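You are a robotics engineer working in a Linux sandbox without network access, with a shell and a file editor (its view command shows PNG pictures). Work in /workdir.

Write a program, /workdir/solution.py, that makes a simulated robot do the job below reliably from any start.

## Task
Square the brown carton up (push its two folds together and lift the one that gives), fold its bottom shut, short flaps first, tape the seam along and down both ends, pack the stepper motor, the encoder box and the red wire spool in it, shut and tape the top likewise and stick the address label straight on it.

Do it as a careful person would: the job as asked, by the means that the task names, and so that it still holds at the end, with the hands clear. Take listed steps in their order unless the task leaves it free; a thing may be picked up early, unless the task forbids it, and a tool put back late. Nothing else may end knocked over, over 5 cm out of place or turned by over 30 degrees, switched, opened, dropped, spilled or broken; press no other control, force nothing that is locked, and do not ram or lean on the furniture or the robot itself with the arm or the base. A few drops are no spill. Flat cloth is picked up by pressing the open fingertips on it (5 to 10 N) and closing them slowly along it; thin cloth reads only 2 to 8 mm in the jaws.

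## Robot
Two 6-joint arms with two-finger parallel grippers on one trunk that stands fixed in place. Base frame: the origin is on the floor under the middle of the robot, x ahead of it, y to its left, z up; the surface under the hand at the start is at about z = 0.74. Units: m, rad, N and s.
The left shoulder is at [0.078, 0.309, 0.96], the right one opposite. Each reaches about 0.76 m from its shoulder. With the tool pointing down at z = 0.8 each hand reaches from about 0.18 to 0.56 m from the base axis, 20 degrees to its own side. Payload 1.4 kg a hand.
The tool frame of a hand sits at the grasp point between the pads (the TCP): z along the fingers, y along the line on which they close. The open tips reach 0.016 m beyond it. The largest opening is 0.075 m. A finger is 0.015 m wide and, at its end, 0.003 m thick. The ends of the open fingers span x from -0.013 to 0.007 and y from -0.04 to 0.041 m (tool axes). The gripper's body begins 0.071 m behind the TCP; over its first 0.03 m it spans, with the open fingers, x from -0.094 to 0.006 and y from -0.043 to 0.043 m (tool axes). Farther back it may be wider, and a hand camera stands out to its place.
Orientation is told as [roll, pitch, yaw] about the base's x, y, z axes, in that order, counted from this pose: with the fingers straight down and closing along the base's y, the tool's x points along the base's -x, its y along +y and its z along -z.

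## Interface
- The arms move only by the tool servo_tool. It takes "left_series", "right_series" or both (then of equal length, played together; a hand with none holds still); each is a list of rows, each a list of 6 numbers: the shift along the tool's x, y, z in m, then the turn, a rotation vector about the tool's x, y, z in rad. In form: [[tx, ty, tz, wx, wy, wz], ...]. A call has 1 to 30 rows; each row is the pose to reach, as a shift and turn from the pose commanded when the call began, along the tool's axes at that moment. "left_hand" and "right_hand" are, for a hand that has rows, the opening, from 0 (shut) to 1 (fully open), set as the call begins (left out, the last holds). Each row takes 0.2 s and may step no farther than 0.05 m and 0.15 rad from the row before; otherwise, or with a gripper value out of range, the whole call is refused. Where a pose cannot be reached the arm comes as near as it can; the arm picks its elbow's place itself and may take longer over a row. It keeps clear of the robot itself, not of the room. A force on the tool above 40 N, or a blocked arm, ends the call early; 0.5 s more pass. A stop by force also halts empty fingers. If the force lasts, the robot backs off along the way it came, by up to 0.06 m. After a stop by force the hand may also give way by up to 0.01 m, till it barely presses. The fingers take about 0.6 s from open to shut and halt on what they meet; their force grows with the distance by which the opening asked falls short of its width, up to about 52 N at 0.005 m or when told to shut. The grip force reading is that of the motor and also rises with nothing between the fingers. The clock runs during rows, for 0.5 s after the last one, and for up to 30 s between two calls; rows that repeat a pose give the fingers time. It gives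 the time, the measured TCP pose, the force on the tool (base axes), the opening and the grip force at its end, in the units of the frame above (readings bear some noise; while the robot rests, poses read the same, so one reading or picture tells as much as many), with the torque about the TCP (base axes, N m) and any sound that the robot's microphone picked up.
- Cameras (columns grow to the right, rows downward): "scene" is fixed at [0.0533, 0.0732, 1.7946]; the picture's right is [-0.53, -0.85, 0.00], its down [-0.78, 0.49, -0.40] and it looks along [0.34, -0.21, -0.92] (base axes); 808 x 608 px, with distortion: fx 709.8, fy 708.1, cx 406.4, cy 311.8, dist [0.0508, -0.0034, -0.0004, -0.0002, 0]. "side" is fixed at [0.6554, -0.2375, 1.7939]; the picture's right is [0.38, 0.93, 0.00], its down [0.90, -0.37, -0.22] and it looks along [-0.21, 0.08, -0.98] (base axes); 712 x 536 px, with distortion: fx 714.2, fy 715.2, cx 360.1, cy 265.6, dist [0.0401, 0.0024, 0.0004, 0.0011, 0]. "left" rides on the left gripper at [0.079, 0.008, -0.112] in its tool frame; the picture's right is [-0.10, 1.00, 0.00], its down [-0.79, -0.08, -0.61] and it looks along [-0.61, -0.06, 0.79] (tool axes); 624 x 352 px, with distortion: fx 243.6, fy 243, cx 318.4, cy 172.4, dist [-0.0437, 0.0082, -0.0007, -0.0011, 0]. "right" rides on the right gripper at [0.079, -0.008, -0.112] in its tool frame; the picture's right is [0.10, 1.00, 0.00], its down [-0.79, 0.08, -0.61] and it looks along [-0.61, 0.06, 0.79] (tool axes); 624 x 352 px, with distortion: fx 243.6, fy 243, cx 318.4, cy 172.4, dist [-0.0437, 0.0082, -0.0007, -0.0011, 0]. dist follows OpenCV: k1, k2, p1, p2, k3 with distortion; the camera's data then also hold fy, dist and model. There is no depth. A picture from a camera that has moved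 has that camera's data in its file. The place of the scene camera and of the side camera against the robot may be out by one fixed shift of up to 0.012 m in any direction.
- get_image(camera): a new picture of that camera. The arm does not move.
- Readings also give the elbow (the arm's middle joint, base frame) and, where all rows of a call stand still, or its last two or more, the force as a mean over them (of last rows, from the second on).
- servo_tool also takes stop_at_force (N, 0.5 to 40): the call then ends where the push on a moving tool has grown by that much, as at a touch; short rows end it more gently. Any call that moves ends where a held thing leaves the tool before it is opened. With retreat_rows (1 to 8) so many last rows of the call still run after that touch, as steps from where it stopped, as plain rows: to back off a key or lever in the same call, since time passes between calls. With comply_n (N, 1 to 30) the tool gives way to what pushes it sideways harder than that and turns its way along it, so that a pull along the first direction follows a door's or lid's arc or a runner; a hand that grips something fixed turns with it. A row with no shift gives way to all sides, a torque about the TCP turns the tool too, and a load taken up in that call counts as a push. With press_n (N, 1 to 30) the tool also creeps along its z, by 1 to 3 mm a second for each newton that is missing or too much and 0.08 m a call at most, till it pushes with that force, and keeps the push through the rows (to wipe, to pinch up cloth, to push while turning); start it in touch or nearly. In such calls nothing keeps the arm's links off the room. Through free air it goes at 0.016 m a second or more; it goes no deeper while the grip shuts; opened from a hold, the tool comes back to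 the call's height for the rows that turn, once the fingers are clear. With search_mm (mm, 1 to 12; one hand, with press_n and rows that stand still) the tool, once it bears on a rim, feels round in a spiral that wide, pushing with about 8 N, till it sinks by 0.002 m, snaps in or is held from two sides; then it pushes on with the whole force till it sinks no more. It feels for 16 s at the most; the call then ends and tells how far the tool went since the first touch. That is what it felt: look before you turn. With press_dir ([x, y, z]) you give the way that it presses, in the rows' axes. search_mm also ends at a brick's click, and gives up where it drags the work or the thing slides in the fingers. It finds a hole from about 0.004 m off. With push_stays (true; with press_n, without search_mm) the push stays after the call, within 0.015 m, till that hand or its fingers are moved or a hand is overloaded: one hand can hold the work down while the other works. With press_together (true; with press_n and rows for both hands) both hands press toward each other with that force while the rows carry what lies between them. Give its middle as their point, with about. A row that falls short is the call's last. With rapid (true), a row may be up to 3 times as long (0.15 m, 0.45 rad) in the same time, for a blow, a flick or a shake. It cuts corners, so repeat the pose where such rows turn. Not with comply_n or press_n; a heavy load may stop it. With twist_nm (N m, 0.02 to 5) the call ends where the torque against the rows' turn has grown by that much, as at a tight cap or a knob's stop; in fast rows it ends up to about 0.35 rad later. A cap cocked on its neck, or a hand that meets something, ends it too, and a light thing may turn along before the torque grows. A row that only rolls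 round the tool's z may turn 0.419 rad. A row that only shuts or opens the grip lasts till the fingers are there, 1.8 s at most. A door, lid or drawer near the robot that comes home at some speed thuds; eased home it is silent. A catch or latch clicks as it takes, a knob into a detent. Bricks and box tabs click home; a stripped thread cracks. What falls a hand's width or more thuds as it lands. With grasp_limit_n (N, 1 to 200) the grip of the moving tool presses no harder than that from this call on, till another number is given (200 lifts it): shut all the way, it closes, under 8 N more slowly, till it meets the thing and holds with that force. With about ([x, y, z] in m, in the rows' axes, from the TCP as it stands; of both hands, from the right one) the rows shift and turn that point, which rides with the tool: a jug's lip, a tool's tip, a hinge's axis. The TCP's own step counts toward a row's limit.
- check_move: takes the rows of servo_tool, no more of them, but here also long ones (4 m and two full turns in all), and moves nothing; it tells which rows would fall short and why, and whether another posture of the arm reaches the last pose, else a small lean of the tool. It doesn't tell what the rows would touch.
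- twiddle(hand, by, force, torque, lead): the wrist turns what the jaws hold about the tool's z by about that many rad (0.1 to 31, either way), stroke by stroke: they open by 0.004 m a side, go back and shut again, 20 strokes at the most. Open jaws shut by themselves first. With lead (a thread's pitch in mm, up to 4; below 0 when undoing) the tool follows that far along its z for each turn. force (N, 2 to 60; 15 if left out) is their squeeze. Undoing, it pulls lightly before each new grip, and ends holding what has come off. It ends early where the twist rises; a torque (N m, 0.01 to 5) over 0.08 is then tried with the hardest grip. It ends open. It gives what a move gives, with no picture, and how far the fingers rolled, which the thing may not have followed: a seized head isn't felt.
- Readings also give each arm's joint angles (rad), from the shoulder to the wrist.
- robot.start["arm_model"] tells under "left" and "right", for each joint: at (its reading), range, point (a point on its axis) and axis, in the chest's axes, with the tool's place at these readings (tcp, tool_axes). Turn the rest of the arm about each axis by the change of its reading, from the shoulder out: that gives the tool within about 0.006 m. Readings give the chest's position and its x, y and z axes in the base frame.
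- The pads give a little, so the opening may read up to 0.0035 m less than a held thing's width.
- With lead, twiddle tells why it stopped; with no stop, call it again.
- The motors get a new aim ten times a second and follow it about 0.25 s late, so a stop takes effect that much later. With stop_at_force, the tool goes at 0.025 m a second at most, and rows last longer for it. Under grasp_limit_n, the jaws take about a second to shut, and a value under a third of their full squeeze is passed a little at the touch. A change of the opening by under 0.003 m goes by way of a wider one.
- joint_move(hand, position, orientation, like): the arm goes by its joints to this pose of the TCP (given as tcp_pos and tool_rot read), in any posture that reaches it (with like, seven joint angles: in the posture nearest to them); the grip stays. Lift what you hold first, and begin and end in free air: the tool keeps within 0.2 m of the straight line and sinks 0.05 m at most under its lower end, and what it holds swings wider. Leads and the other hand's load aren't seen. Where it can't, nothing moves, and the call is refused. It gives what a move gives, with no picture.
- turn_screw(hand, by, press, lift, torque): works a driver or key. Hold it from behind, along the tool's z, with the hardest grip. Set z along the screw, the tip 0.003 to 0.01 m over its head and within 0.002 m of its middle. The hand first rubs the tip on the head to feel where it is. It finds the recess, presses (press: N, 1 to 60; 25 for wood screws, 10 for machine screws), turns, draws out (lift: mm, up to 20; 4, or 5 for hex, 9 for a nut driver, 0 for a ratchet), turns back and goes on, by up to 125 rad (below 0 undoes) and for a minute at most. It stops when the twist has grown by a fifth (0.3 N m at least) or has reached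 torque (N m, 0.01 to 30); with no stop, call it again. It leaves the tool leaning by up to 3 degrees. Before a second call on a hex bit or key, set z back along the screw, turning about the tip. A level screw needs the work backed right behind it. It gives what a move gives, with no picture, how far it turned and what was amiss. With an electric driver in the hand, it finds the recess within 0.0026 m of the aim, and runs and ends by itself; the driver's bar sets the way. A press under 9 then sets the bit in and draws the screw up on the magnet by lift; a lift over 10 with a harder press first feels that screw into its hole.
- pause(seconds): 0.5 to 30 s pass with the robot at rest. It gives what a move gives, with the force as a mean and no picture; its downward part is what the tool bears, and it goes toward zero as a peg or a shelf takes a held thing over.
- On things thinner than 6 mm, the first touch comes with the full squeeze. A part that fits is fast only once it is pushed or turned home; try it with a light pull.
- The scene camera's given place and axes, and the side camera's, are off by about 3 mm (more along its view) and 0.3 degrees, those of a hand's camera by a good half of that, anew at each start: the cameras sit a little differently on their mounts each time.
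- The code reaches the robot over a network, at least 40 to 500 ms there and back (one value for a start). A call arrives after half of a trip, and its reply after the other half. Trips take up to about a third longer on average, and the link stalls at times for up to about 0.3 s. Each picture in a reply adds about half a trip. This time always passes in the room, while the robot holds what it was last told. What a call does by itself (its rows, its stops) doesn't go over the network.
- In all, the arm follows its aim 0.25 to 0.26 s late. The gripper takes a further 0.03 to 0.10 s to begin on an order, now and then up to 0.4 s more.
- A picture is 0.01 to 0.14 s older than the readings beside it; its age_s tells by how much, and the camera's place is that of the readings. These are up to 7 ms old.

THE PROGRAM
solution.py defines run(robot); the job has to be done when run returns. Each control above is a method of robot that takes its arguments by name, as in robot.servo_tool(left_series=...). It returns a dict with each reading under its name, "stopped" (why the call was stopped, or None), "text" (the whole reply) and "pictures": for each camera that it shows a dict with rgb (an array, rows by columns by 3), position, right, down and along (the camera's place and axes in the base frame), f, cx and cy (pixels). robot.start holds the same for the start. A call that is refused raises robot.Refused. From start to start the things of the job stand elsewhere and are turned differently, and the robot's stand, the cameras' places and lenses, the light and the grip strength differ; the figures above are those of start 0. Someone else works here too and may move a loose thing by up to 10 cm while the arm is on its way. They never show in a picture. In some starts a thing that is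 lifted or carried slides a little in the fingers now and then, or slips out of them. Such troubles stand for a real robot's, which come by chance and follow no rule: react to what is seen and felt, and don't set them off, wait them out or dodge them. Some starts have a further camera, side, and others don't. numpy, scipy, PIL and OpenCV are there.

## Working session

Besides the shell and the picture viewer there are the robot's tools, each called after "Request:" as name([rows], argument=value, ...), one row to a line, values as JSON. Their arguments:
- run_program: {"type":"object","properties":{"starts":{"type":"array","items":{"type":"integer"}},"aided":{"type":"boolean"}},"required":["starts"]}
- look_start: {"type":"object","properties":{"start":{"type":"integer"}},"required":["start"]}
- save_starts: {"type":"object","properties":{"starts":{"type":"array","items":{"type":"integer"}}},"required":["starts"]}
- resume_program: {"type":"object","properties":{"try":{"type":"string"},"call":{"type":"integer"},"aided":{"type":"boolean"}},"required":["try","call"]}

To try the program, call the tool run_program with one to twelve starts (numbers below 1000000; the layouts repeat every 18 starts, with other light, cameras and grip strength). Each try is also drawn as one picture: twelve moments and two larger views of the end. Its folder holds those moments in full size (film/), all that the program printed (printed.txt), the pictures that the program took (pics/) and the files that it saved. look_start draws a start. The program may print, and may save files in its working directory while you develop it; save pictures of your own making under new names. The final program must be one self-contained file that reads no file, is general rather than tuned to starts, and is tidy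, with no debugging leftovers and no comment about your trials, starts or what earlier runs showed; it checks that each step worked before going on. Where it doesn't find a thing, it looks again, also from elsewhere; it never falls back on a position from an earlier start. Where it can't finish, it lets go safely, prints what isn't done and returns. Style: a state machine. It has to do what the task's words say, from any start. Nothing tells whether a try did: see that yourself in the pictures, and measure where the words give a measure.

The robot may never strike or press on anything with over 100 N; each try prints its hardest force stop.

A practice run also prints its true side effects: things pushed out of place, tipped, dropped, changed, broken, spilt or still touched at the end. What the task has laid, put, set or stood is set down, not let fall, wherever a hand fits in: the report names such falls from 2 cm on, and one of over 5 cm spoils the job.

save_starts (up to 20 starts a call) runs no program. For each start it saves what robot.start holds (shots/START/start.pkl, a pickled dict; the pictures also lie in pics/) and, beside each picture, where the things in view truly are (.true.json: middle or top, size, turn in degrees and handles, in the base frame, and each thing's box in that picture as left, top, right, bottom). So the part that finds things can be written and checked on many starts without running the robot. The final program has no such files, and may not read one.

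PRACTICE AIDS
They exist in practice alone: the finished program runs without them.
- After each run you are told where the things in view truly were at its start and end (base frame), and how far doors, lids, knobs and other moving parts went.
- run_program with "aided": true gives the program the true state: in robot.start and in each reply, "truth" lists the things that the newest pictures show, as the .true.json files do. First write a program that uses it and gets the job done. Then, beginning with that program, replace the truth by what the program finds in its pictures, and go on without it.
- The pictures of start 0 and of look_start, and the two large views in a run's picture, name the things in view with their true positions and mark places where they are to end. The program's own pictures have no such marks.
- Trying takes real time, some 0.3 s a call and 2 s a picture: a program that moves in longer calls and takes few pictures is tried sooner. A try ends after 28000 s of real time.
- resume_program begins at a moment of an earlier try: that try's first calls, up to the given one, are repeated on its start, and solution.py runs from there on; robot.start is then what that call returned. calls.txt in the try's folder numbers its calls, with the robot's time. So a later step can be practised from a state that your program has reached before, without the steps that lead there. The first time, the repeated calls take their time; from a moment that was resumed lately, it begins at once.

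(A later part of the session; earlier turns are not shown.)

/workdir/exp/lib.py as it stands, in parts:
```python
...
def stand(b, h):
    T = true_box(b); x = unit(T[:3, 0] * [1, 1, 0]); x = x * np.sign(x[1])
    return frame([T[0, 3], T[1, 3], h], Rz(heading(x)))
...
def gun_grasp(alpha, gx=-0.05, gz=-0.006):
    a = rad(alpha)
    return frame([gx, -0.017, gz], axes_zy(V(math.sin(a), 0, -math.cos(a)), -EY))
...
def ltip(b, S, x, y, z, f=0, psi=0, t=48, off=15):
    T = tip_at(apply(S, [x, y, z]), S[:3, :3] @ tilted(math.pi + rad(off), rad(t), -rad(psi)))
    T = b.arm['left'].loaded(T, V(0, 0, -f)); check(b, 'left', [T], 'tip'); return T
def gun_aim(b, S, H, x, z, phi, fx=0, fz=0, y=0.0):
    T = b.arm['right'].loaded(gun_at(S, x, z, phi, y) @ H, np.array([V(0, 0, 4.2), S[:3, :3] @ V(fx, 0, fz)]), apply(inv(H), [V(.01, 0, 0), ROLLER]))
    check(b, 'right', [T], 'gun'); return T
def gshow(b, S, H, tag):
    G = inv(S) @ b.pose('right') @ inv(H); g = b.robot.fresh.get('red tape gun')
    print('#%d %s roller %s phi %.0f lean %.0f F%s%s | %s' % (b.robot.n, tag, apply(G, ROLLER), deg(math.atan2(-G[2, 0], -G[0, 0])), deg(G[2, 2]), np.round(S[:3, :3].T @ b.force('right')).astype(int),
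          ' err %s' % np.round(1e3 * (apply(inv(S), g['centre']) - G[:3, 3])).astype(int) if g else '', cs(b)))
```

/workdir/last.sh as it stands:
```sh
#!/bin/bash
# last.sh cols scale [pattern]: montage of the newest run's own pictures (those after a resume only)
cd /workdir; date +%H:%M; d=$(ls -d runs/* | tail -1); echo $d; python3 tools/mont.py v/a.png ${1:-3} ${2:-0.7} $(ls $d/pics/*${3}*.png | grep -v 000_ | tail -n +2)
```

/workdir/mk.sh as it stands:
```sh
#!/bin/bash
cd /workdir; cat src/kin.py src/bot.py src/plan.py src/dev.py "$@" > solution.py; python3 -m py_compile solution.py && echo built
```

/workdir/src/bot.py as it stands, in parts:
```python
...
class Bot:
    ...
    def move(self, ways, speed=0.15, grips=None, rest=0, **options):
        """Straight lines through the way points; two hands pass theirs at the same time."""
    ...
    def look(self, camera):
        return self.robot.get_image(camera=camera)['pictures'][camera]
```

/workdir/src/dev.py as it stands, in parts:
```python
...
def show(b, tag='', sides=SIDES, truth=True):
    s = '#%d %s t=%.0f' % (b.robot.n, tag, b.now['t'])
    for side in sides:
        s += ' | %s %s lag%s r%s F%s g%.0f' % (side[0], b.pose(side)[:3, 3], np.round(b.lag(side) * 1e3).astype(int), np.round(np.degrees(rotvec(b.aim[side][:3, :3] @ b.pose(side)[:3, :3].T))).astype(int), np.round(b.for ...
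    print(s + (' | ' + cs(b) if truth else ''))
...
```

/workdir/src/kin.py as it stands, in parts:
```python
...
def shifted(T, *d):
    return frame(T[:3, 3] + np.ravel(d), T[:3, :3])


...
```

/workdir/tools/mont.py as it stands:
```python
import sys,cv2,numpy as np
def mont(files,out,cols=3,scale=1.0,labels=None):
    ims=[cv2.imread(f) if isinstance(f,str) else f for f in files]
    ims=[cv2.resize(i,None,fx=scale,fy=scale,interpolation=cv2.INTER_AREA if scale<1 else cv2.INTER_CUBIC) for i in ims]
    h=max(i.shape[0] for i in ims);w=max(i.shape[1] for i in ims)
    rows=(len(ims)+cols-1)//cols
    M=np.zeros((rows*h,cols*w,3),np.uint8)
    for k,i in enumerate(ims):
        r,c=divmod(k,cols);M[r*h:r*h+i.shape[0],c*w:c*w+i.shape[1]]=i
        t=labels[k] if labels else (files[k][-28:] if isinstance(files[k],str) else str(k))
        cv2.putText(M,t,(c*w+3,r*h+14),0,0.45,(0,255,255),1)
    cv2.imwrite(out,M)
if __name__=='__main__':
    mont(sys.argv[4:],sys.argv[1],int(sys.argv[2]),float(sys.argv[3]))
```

Request:
resume_program(try="022_start10", call=121, aided=true)

```text
start 10: the program ran to its end; ended at 224 s after 23 calls; force stops 0; side effects: spares gun is still touched; picture: runs/023_start10/film.png
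truly, at the start (base frame, m): brown carton middle [0.45, -0.11, 0.742], turned -90.0 degrees; stepper motor middle [0.615, 0.005, 0.77], turned -65.0 degrees; brown carton inside top [0.41, -0.11, 0.823], turned -90.0 degrees; encoder box middle [0.308, 0.22, 0.762], turned 65.0 degrees; red wire spool middle [0.505, 0.165, 0.759], turned 92.0 degrees; address label middle [0.575, 0.145, 0.815], turned -90.0 degrees; brown carton left bottom flap middle [0.368, -0.08, 0.748], turned to 0.0 degrees (shut 90.0, open 0.0); brown carton front bottom flap middle [0.364, -0.11, 0.742], turned to 0.0 degrees (shut 90.0, open 0.0); brown carton left wall middle [0.45, -0.08, 0.748], turned to 2.0 degrees (shut 90.0, open 0.0); brown carton back bottom flap middle [0.364, -0.27, 0.751], turned to 0.0 degrees (shut 90.0, open 0.0); brown carton right bottom flap middle [0.368, -0.3, 0.745], turned to -0.0 degrees (shut 90.0, open 0.0); brown carton back wall middle [0.45, -0.27, 0.751], turned to 178.0 degrees (shut 90.0, open 0.0); brown carton left top flap middle [0.532, -0.08, 0.748], turned to 0.0 degrees (shut 90.0, open 0.0); brown carton front top flap middle [0.536, -0.11, 0.742], turned to 0.0 degrees (shut 90.0, open 0.0); brown carton right wall middle [0.45, -0.3, 0.745], turned to 2.0 degrees (shut 90.0, open 0.0); brown carton back top flap middle [0.536, -0.27, 0.751], turned to 0.0 degrees (shut 90.0, open 0.0)
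truly, at the end (base frame, m): brown carton middle [0.383, -0.182, 0.866], turned -98.0 degrees; stepper motor middle [0.625, 0.011, 0.77], turned -80.0 degrees; brown carton inside top [0.464, -0.193, 0.906], turned -98.0 degrees; encoder box middle [0.308, 0.22, 0.762], turned 65.0 degrees; red wire spool middle [0.505, 0.165, 0.759], turned 92.0 degrees; address label middle [0.576, 0.145, 0.815], turned -90.0 degrees; red tape gun middle [0.49, 0.012, 0.995], turned -81.0 degrees; brown carton left bottom flap middle [0.473, -0.123, 0.908], turned to 90.0 degrees (shut 90.0, open 0.0); brown carton left wall middle [0.479, -0.083, 0.866], turned to 89.2 degrees (shut 90.0, open 0.0); brown carton front bottom flap middle [0.424, -0.187, 0.912], turned to 90.2 degrees (shut 90.0, open 0.0); label feeder middle [0.611, 0.145, 0.777], turned -90.0 degrees; brown carton back bottom flap middle [0.505, -0.2, 0.912], turned to 90.1 degrees (shut 90.0, open 0.0); brown carton left top flap middle [0.479, -0.084, 0.784], turned to 1.1 degrees (shut 90.0, open 0.0); brown carton back wall middle [0.545, -0.206, 0.866], turned to 90.8 degrees (shut 90.0, open 0.0); brown carton right bottom flap middle [0.455, -0.264, 0.908], turned to 90.0 degrees (shut 90.0, open 0.0); brown carton front top flap middle [0.384, -0.182, 0.78], turned to 1.1 degrees (shut 90.0, open 0.0)
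truly, parts that move: brown carton left bottom flap turns from 90 (shut) to 0 (open) degrees: 0 at the start, 0 to 90 on the way, 90 at the end; brown carton front bottom flap turns from 90 (shut) to 0 (open) degrees: 0 at the start, 0 to 90.3 on the way, 90.2 at the end; brown carton left wall turns from 90 (shut) to 0 (open) degrees: 2 at the start, 2 to 89.2 on the way, 89.2 at the end; brown carton back bottom flap turns from 90 (shut) to 0 (open) degrees: 0 at the start, 0 to 90.3 on the way, 90.1 at the end; brown carton right bottom flap turns from 90 (shut) to 0 (open) degrees: -0 at the start, -0 to 90 on the way, 90 at the end; brown carton back wall turns from 90 (shut) to 0 (open) degrees: 178 at the start, 90.8 to 178 on the way, 90.8 at the end; brown carton left top flap turns from 90 (shut) to 0 (open) degrees: 0 at the start, 0 to 1.1 on the way, 1.1 at the end; brown carton front top flap turns from 90 (shut) to 0 (open) degrees: 0 at the start, 0 to 1.9 on the way, 1.1 at the end
#122 press roller [-0.057  0.001  0.014] phi 80 lean 0 F[-2  1  6] err [-4  5  1] | C[0.392, -0.122, 0.866] y-99 t90 bb:90 fb:90 ft:1 lb:90 lt:1 rb:90 rw:89 
#123 moved t=199 | l [ 0.483 -0.03   0.931] lag[-18  21 -49] r[7 7 1] F[ 3 -1 10] g45 | C[0.392, -0.122, 0.866] y-99 t90 bb:90 bt:0 fb:90 ft:1 lb:90 lt:1 rb:90 
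#124 NOTE heard: rip, rip
#124 mid roller [-0.01   0.001  0.015] phi 78 lean 0 F[-2  1  6] err [-5  6  1] | C[0.392, -0.122, 0.866] y-99 t90 bb:90 bt:0 fb:90 ft:1 lb:90 lt:1 rb:90 
#125 gone t=204 | l [0.439 0.225 0.969] lag[2 0 3] r[ 0 -1  0] F[ 0  0 -1] g45 | C[0.392, -0.122, 0.866] y-99 t90 bb:90 fb:90 lb:90 lt:1 rb:90 rw:89 
#126 NOTE heard: rip, rip, rip, rip
#126 end roller [0.086 0.    0.014] phi 47 lean 0 F[-2  1  3] err [-7  8  0] | C[0.392, -0.122, 0.866] y-99 t90 bb:90 fb:90 ft:1 lb:90 lt:1 rb:90 
#129 NOTE heard: rip
#129 edge roller [ 0.139 -0.001  0.004] phi 43 lean -1 F[-9  4 -3] err [-7  8 -2] | C[0.392, -0.123, 0.866] y-99 t90 bb:90 fb:90 ft:1 lb:90 lt:1 rb:90 
#131 down roller [ 0.147 -0.004 -0.01 ] phi 46 lean -2 F[ 2 -1 -1] err [-7  8 -3] | C[0.392, -0.123, 0.866] y-99 t90 bb:90 fb:90 ft:1 lb:90 lt:1 rb:90 
#133 down roller [ 0.156 -0.008 -0.028] phi 50 lean -3 F[-2  0  1] err [-8  9 -3] | C[0.392, -0.123, 0.866] y-99 t90 bb:90 fb:90 ft:1 lb:90 lt:1 rb:90 
#136 cut roller [ 0.146  0.001 -0.07 ] phi 56 lean -0 F[ 3 -1 -4] err [-5  9 -4] | C[0.392, -0.124, 0.866] y-99 t90 bb:90 fb:90 ft:1 lb:90 lt:1 rb:90 
#138 cut roller [ 0.142  0.002 -0.07 ] phi 70 lean 0 F[-4  3 -5] err [-3  9 -3] | C[0.388, -0.149, 0.866] y-98 t90 bb:90 fb:90 ft:1 lb:90 lt:1 rb:90 
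#140 NOTE heard: snap
#140 cut roller [ 0.139  0.004 -0.07 ] phi 84 lean 1 F[ 3 -2 -4] err [-2  7 -3] | C[0.384, -0.181, 0.866] y-98 t90 bb:90 fb:90 ft:1 lb:90 lt:1 rb:90 
#142 away roller [ 0.191 -0.001 -0.056] phi 86 lean -0 F[-2  1 -4] err [-3  5 -4] | C[0.383, -0.182, 0.866] y-98 t90 bb:90 fb:90 ft:1 lb:90 lt:1 rb:90 
real 61 s
```

```bash
cd /workdir; ./last.sh 4 0.65;  head -6 $(ls -d runs/* | tail -1)/printed.txt | cut -c1-300
```

```text
17:24
runs/023_start10
#122 press roller [-0.057  0.001  0.014] phi 80 lean 0 F[-2  1  6] err [-4  5  1] | C[0.392, -0.122, 0.866] y-99 t90 bb:90 fb:90 ft:1 lb:90 lt:1 rb:90 rw:89 
#123 moved t=199 | l [ 0.483 -0.03   0.931] lag[-18  21 -49] r[7 7 1] F[ 3 -1 10] g45 | C[0.392, -0.122, 0.866] y-99 t90 bb:90 bt:0 fb:90 ft:1 lb:90 lt:1 rb:90 
#124 NOTE heard: rip, rip
#124 mid roller [-0.01   0.001  0.015] phi 78 lean 0 F[-2  1  6] err [-5  6  1] | C[0.392, -0.122, 0.866] y-99 t90 bb:90 bt:0 fb:90 ft:1 lb:90 lt:1 rb:90 
#125 gone t=204 | l [0.439 0.225 0.969] lag[2 0 3] r[ 0 -1  0] F[ 0  0 -1] g45 | C[0.392, -0.122, 0.866] y-99 t90 bb:90 fb:90 lb:90 lt:1 rb:90 rw:89 
#126 NOTE heard: rip, rip, rip, rip
```

View /workdir/v/a.png

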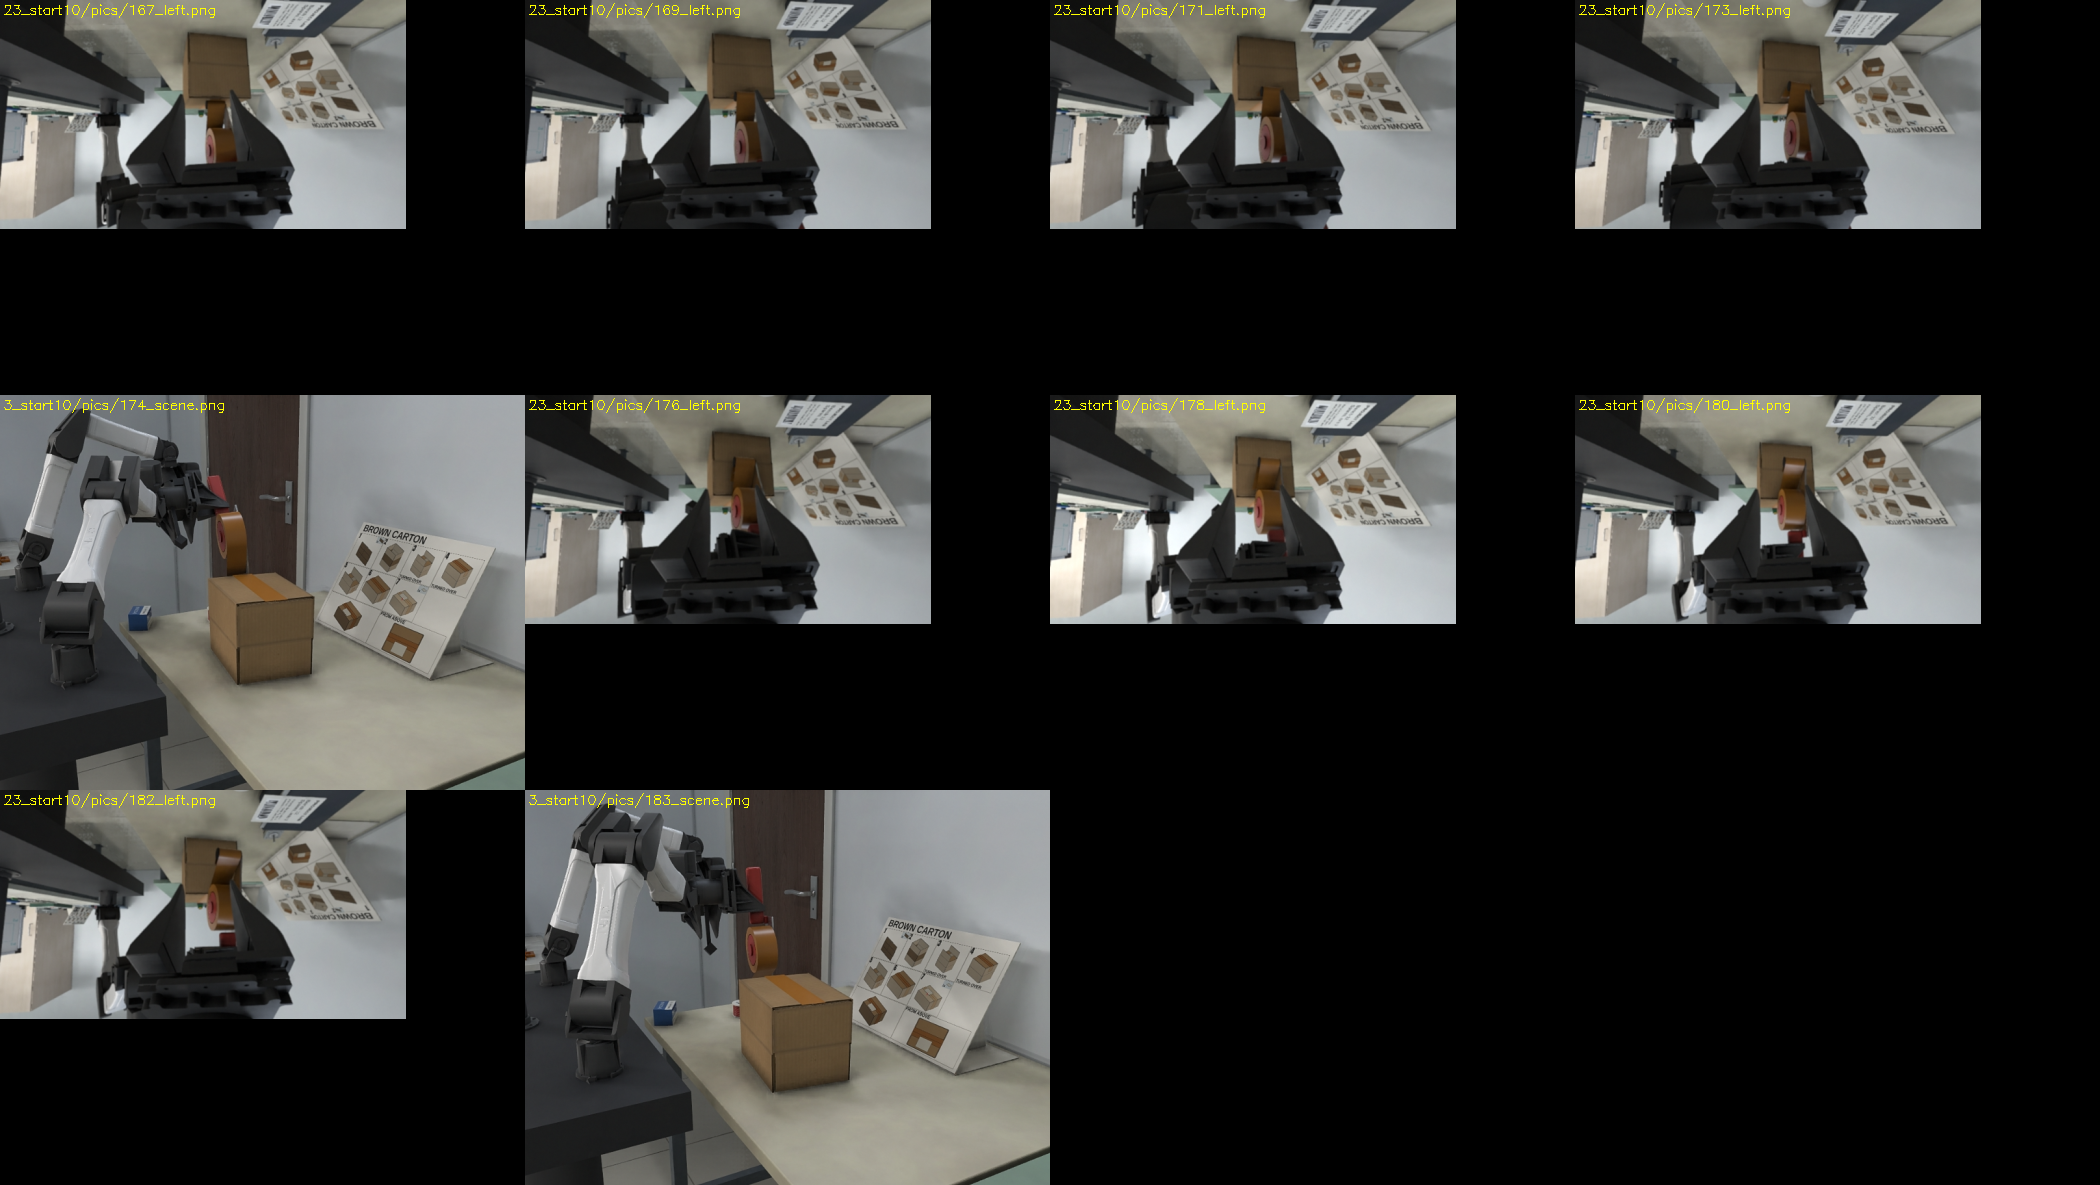

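```bash
cd /workdir; python3 - <<'E'
import cv2,numpy as np
d='runs/023_start10/pics/'
a=[cv2.resize(cv2.imread(d+f)[230:480,300:530],None,fx=2.4,fy=2.4,interpolation=cv2.INTER_CUBIC) for f in ('174_scene.png','183_scene.png')]
b=[cv2.resize(cv2.imread(d+f)[30:230,250:403][::-1,::-1],(368,600),interpolation=cv2.INTER_CUBIC) for f in ('173_left.png','182_left.png')]
cv2.imwrite('v/a.png',np.hstack(a+b))
E
ls runs/023_start10/film; grep -v '^#' runs/023_start10/printed.txt | head -5
```

```text
00_176s.png
01_186s.png
02_186s.png
03_196s.png
04_210s.png
05_210s.png
06_210s.png
07_210s.png
08_217s.png
09_224s.png
10_224s.png
11_224s.png
real 61 s
```

View /workdir/v/a.png

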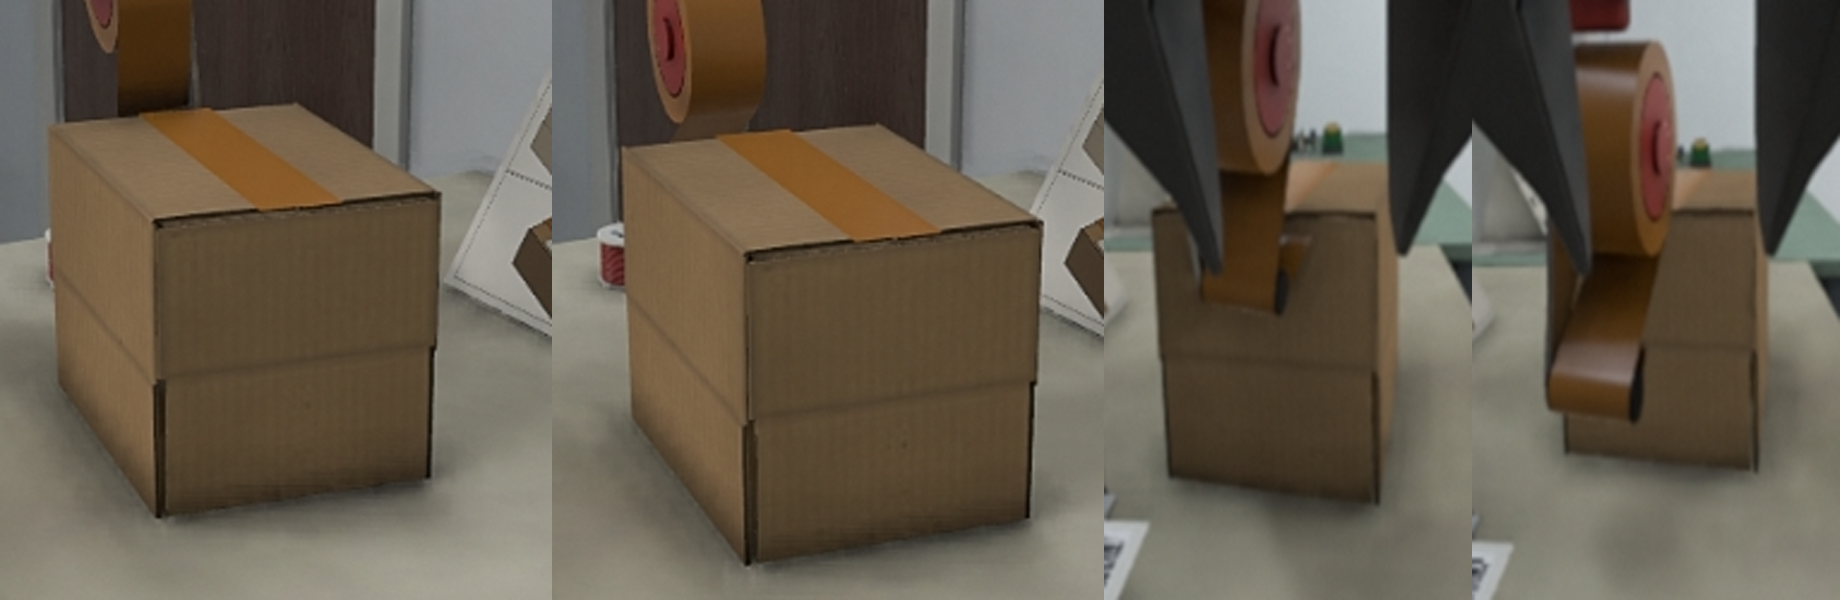

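```bash
cd /workdir; python3 - <<'E'
import cv2,numpy as np,glob
fs=sorted(glob.glob('runs/023_start10/film/*.png')); print(cv2.imread(fs[0]).shape)
fs=[fs[i] for i in (1,3,4,8,11)]+['runs/023_start10/pics/166_scene.png']
a=[cv2.resize(cv2.imread(f),(640,480)) for f in fs]
cv2.imwrite('v/a.png',np.vstack([np.hstack(a[:3]),np.hstack(a[3:])]))
E
```

```text
(400, 640, 3)
```

View /workdir/v/a.png

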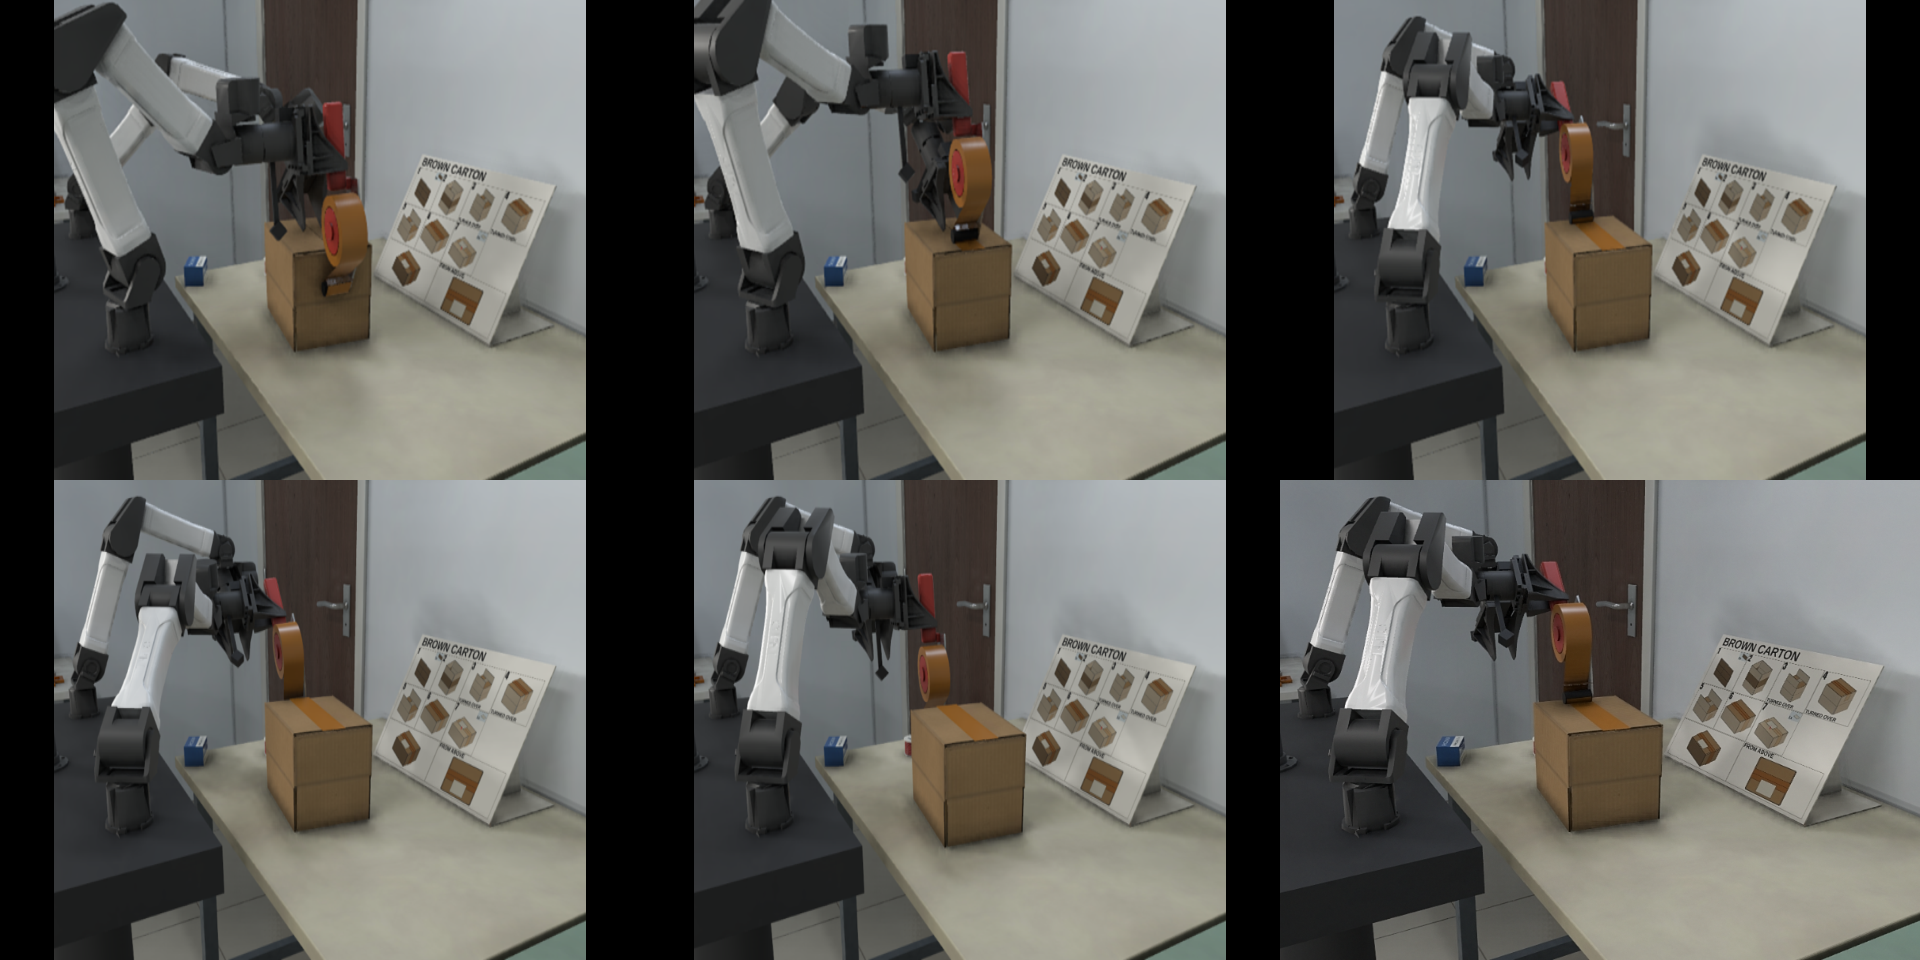

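```bash
cd /workdir; ls runs/022_start10/film runs/022_start10/pics | tr '\n' ' '; python3 - <<'E'
import cv2,numpy as np,glob
fs=sorted(glob.glob('runs/022_start10/film/*.png'))
a=[cv2.resize(cv2.imread(f)[130:320,220:400],(540,570),interpolation=cv2.INTER_CUBIC) for f in (fs[-5],fs[-1],'runs/023_start10/film/03_196s.png')]
cv2.imwrite('v/a.png',np.hstack(a))
E
tail -22 runs/023_start10/calls.txt | head -3; grep -n "^11[3-9]\|^12[0-2]" runs/022_start10/calls.txt runs/023_start10/calls.txt | cut -d: -f3 | tr '\n' ';'
```

```text
runs/022_start10/film: 00_144s.png 01_154s.png 02_154s.png 03_162s.png 04_174s.png 05_183s.png 06_183s.png 07_186s.png 08_190s.png 09_194s.png 10_194s.png 11_195s.png  runs/022_start10/pics: 149_left.json 149_left.png 151_scene.json 151_scene.png 154_scene.json 154_scene.png 157_scene.json 157_scene.png 158_left.json 158_left.png 159_side.json 159_side.png 123 198.9 s servo_tool
124 201.3 s servo_tool
125 204.4 s servo_tool
113 183.2 s servo_tool;114 183.3 s get_image;115 186.1 s servo_tool;116 186.1 s get_image;117 188.4 s servo_tool;118 189.7 s servo_tool;119 189.8 s get_image;120 192.6 s servo_tool;121 194.4 s servo_tool;122 194.4 s get_image;113 183.2 s servo_tool;114 183.2 s get_image;115 186.1 s servo_tool;116 186.1 s get_image;117 188.3 s servo_tool;118 189.7 s servo_tool;119 189.8 s get_image;120 192.6 s servo_tool;121 194.3 s servo_tool;122 195.9 s servo_tool;
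```

View /workdir/v/a.png

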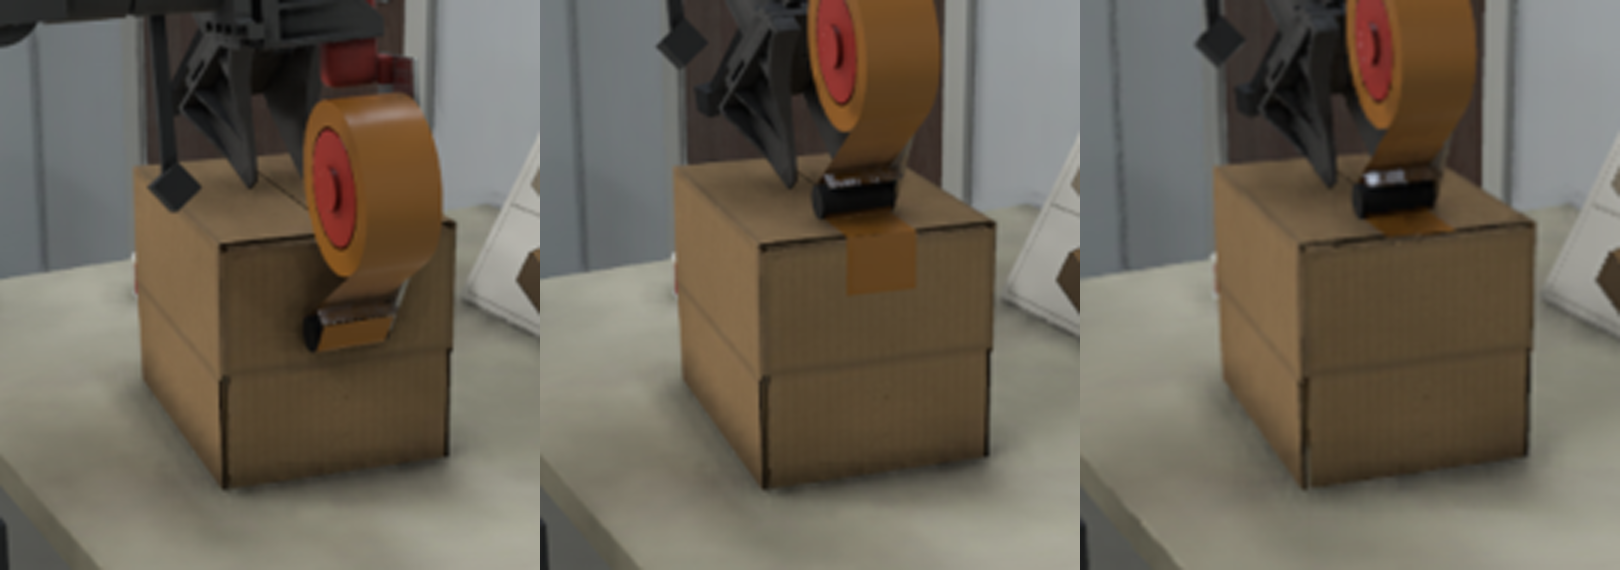

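```bash
cd /workdir
cat > exp/e23.py <<'E'
FROM=(22,113)
def main(b):
    S = stand(b, 0.911); H = gun_grasp(0)
    L = lambda *a: ltip(b, S, *a); A = lambda *a: gun_aim(b, S, H, *a, y=-0.005)
    b.move({'right': [A(-.124, -.055, 86), A(-.124, -.055, 86, 7)]}, 0.05, rest=3); gshow(b, S, H, 'wall')
    b.move({'right': A(-.124, -.035, 86, 5, 1)}, 0.04, rest=1); gshow(b, S, H, 'up')
    b.move({'right': A(-.124, -.012, 86, 3, 1)}, 0.04, rest=1); gshow(b, S, H, 'up')
    b.move({'right': [A(-.122, .008, 84, 1, 1), A(-.112, .016, 82, 1, 0), A(-.1, .016, 80, 1, -5)]}, 0.04, rest=1); gshow(b, S, H, 'top')
    b.move({'right': A(-.06, .016, 80, 1, -10)}, 0.04, rest=1); gshow(b, S, H, 'top'); b.look('scene')
    b.move({'left': [L(.01, 0, .01), L(.03, 0, .03), L(.13, 0, .03), shifted(L(.13, 0, .03), -0.09, 0.2, -0.03)]}, 0.15, rest=1); show(b, 'gone', ['left'])
    b.move({'right': [A(0.03, .016, 70, 1, -9), A(0.09, .016, 48, 1, -8)]}, 0.05, rest=1); gshow(b, S, H, 'end')
    b.move({'right': [A(0.11, .016, 42, 1, -4), A(0.122, .008, 40, 0, -2)]}, 0.04, rest=1); gshow(b, S, H, 'edge')
    for z in (-.01, -.03, -.05):
        b.move({'right': [A(0.126, z, 38, 0, -3)]}, 0.04, rest=1); gshow(b, S, H, 'down')
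    b.look('left')
    for ph, x in ((50, .128), (58, .13), (66, .133), (74, .136), (82, .138), (90, .14)):
        b.move({'right': [A(x, -.05, ph, 0, -1)]}, 0.08, rest=1); gshow(b, S, H, 'cut')
        if 'snap' in b.now['text']: break
    b.look('left')
    b.move({'right': [A(0.17, -.04, ph), A(0.17, .07, 80), A(-.1, .07, 80), A(-.2, .05, 80)]}, 0.12, rest=1); gshow(b, S, H, 'away'); b.look('left'); b.look('scene')
E
./mk.sh exp/lib.py exp/e23.py
```

```text
built
```

Request:
resume_program(try="022_start10", call=113, aided=true)

```text
start 10: the program ran to its end; ended at 220 s after 18 calls; force stops 0; side effects: spares gun is still touched; picture: runs/024_start10/film.png
truly, at the start (base frame, m): brown carton middle [0.45, -0.11, 0.742], turned -90.0 degrees; stepper motor middle [0.615, 0.005, 0.77], turned -65.0 degrees; brown carton inside top [0.41, -0.11, 0.823], turned -90.0 degrees; encoder box middle [0.308, 0.22, 0.762], turned 65.0 degrees; red wire spool middle [0.505, 0.165, 0.759], turned 92.0 degrees; address label middle [0.575, 0.145, 0.815], turned -90.0 degrees; brown carton left bottom flap middle [0.368, -0.08, 0.748], turned to 0.0 degrees (shut 90.0, open 0.0); brown carton front bottom flap middle [0.364, -0.11, 0.742], turned to 0.0 degrees (shut 90.0, open 0.0); brown carton left wall middle [0.45, -0.08, 0.748], turned to 2.0 degrees (shut 90.0, open 0.0); brown carton back bottom flap middle [0.364, -0.27, 0.751], turned to 0.0 degrees (shut 90.0, open 0.0); brown carton right bottom flap middle [0.368, -0.3, 0.745], turned to -0.0 degrees (shut 90.0, open 0.0); brown carton back wall middle [0.45, -0.27, 0.751], turned to 178.0 degrees (shut 90.0, open 0.0); brown carton left top flap middle [0.532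, -0.08, 0.748], turned to 0.0 degrees (shut 90.0, open 0.0); brown carton front top flap middle [0.536, -0.11, 0.742], turned to 0.0 degrees (shut 90.0, open 0.0); brown carton right wall middle [0.45, -0.3, 0.745], turned to 2.0 degrees (shut 90.0, open 0.0); brown carton back top flap middle [0.536, -0.27, 0.751], turned to 0.0 degrees (shut 90.0, open 0.0)
truly, at the end (base frame, m): brown carton middle [0.38, 0.021, 0.866], turned -119.0 degrees; stepper motor middle [0.625, 0.011, 0.77], turned -80.0 degrees; brown carton inside top [0.452, -0.019, 0.906], turned -119.0 degrees; encoder box middle [0.308, 0.22, 0.762], turned 65.0 degrees; red wire spool middle [0.505, 0.165, 0.759], turned 92.0 degrees; address label middle [0.576, 0.145, 0.815], turned -90.0 degrees; red tape gun middle [0.527, -0.327, 0.964], turned 50.0 degrees; brown carton left wall middle [0.507, 0.079, 0.866], turned to 90.4 degrees (shut 90.0, open 0.0); brown carton left bottom flap middle [0.487, 0.044, 0.908], turned to 89.7 degrees (shut 90.0, open 0.0); brown carton front bottom flap middle [0.416, 0.001, 0.912], turned to 89.9 degrees (shut 90.0, open 0.0); brown carton left top flap middle [0.506, 0.078, 0.784], turned to 1.2 degrees (shut 90.0, open 0.0); brown carton front top flap middle [0.381, 0.021, 0.78], turned to 1.5 degrees (shut 90.0, open 0.0); brown carton back bottom flap middle [0.488, -0.038, 0.912], turned to 89.8 degrees (shut 90.0, open 0.0); label feeder middle [0.611, 0.145, 0.777], turned -90.0 degrees; brown carton right bottom flap middle [0.417, -0.08, 0.908], turned to 89.7 degrees (shut 90.0, open 0.0); brown carton right wall middle [0.397, -0.116, 0.866], turned to 90.4 degrees (shut 90.0, open 0.0)
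truly, parts that move: brown carton left bottom flap turns from 90 (shut) to 0 (open) degrees: 0 at the start, 0 to 90 on the way, 89.7 at the end; brown carton front bottom flap turns from 90 (shut) to 0 (open) degrees: 0 at the start, 0 to 90.3 on the way, 89.9 at the end; brown carton left wall turns from 90 (shut) to 0 (open) degrees: 2 at the start, 2 to 90.4 on the way, 90.4 at the end; brown carton back bottom flap turns from 90 (shut) to 0 (open) degrees: 0 at the start, 0 to 90.3 on the way, 89.8 at the end; brown carton right bottom flap turns from 90 (shut) to 0 (open) degrees: -0 at the start, -0 to 90 on the way, 89.7 at the end; brown carton back wall turns from 90 (shut) to 0 (open) degrees: 178 at the start, 89.6 to 178 on the way, 89.6 at the end; brown carton left top flap turns from 90 (shut) to 0 (open) degrees: 0 at the start, 0 to 4 on the way, 1.2 at the end; brown carton front top flap turns from 90 (shut) to 0 (open) degrees: 0 at the start, 0 to 1.9 on the way, 1.5 at the end
#114 wall roller [-0.113 -0.004 -0.054] phi 88 lean -0 F[-5  2 -4] err [-8  4 -2] | C[0.392, -0.122, 0.866] y-99 t90 bb:90 fb:90 ft:1 lb:90 lt:1 rb:90 rw:89 
#115 NOTE heard: rip
#115 up roller [-0.113 -0.008 -0.031] phi 88 lean -1 F[-5 -1 -6] err [-7  4 -1] | C[0.392, -0.122, 0.866] y-99 t90 bb:90 fb:90 ft:1 lb:90 lt:1 rb:90 rw:89 
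#116 up roller [-0.115 -0.011 -0.006] phi 88 lean -2 F[-2 -1 -6] err [-6  4 -1] | C[0.392, -0.122, 0.866] y-99 t90 bb:90 fb:90 ft:1 lb:90 lt:1 rb:90 rw:89 
#117 NOTE heard: rip
#117 top roller [-0.102 -0.003  0.015] phi 80 lean 0 F[-3  2  2] err [-5  5  0] | C[0.392, -0.122, 0.866] y-99 t90 bb:90 fb:90 ft:1 lb:90 lt:1 rb:90 rw:89 
#118 NOTE heard: rip, snap
#118 top roller [-0.116  0.038 -0.038] phi 68 lean 11 F[-2 -4  0] err [-8  6  1] | C[0.392, -0.121, 0.866] y-99 t90 bb:90 fb:90 ft:1 lb:90 lt:1 rb:90 rw:89 
#120 gone t=199 | l [0.403 0.206 0.919] lag[-2 -1  3] r[0 0 0] F[2 0 0] g45 | C[0.398, -0.089, 0.866] y-100 t90 bb:90 fb:89 lb:89 lt:1 rb:89 rw:88 
#121 end roller [0.02  0.024 0.015] phi 38 lean 3 F[-15   4  -2] err [-10  10   1] | C[0.418, 0.016, 0.886] y-102 t90 bb:89 fb:89 ft:1 lb:89 lt:2 rb:89 rw:87 
#122 edge roller [0.051 0.024 0.056] phi 28 lean 1 F[-10   4   3] err [-10  11   2] | C[0.42, 0.033, 0.899] y-102 t88 bb:89 fb:89 ft:1 lb:89 lt:2 rb:89 rw:87 
#123 NOTE heard: rip
#123 down roller [0.052 0.029 0.034] phi 24 lean 1 F[-19   8   1] err [-10  12   3] | C[0.414, 0.047, 0.886] y-115 t90 bb:90 fb:89 ft:1 lb:89 lt:2 rb:89 rw:88 
#124 NOTE right hand out of reach, approached as far as the arm can: row 3 (row 3: the arm would meet the other arm; short by 0.005 m and 0.0 rad)
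#124 down roller [0.049 0.031 0.029] phi 23 lean 1 F[-8  2  4] err [-10  11   4] | C[0.413, 0.045, 0.884] y-115 t90 bb:90 fb:89 ft:1 lb:89 lt:2 rb:89 rw:88 
#125 NOTE right hand out of reach, approached as far as the arm can: row 1 (row 1: the arm would meet the other arm; short by 0.004 m and 0.035 rad)
#125 down roller [0.048 0.031 0.028] phi 23 lean 2 F[-8  2  3] err [-10  12   3] | C[0.412, 0.045, 0.883] y-116 t90 bb:90 fb:89 ft:1 lb:89 lt:2 rb:89 rw:88 
#127 NOTE heard: rip, snap
#127 cut roller [ 0.238 -0.05   0.015] phi 71 lean -13 F[-3  1  9] err [-13   8   2] | C[0.404, 0.05, 0.866] y-122 t90 bb:90 fb:89 ft:1 lb:90 lt:4 rb:90 
#129 away roller [-0.107 -0.089 -0.075] phi 100 lean -5 F[ 1 -2 -3] err [-1  3 -2] | C[0.38, 0.021, 0.866] y-119 t90 bb:89 fb:89 ft:1 lb:89 lt:1 rb:89 rw:90 
real 84 s
```

```bash
cd /workdir; python3 - <<'E'
import cv2,numpy as np,glob
d=sorted(glob.glob('runs/*'))[-1]+'/pics/'
a=[cv2.resize(cv2.imread(f)[230:480,300:530],None,fx=2,fy=2,interpolation=cv2.INTER_CUBIC) for f in sorted(glob.glob(d+'*scene.png'))]
b=[cv2.resize(cv2.imread(f)[0:200,270:430][::-1,::-1],(400,500),interpolation=cv2.INTER_CUBIC) for f in sorted(glob.glob(d+'*left.png'))]
cv2.imwrite('v/a.png',np.hstack(a+b))
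E
head -5 $(ls -d runs/* | tail -1)/printed.txt | cut -c1-300
```

```text
#114 wall roller [-0.113 -0.004 -0.054] phi 88 lean -0 F[-5  2 -4] err [-8  4 -2] | C[0.392, -0.122, 0.866] y-99 t90 bb:90 fb:90 ft:1 lb:90 lt:1 rb:90 rw:89 
#115 NOTE heard: rip
#115 up roller [-0.113 -0.008 -0.031] phi 88 lean -1 F[-5 -1 -6] err [-7  4 -1] | C[0.392, -0.122, 0.866] y-99 t90 bb:90 fb:90 ft:1 lb:90 lt:1 rb:90 rw:89 
#116 up roller [-0.115 -0.011 -0.006] phi 88 lean -2 F[-2 -1 -6] err [-6  4 -1] | C[0.392, -0.122, 0.866] y-99 t90 bb:90 fb:90 ft:1 lb:90 lt:1 rb:90 rw:89 
#117 NOTE heard: rip
```

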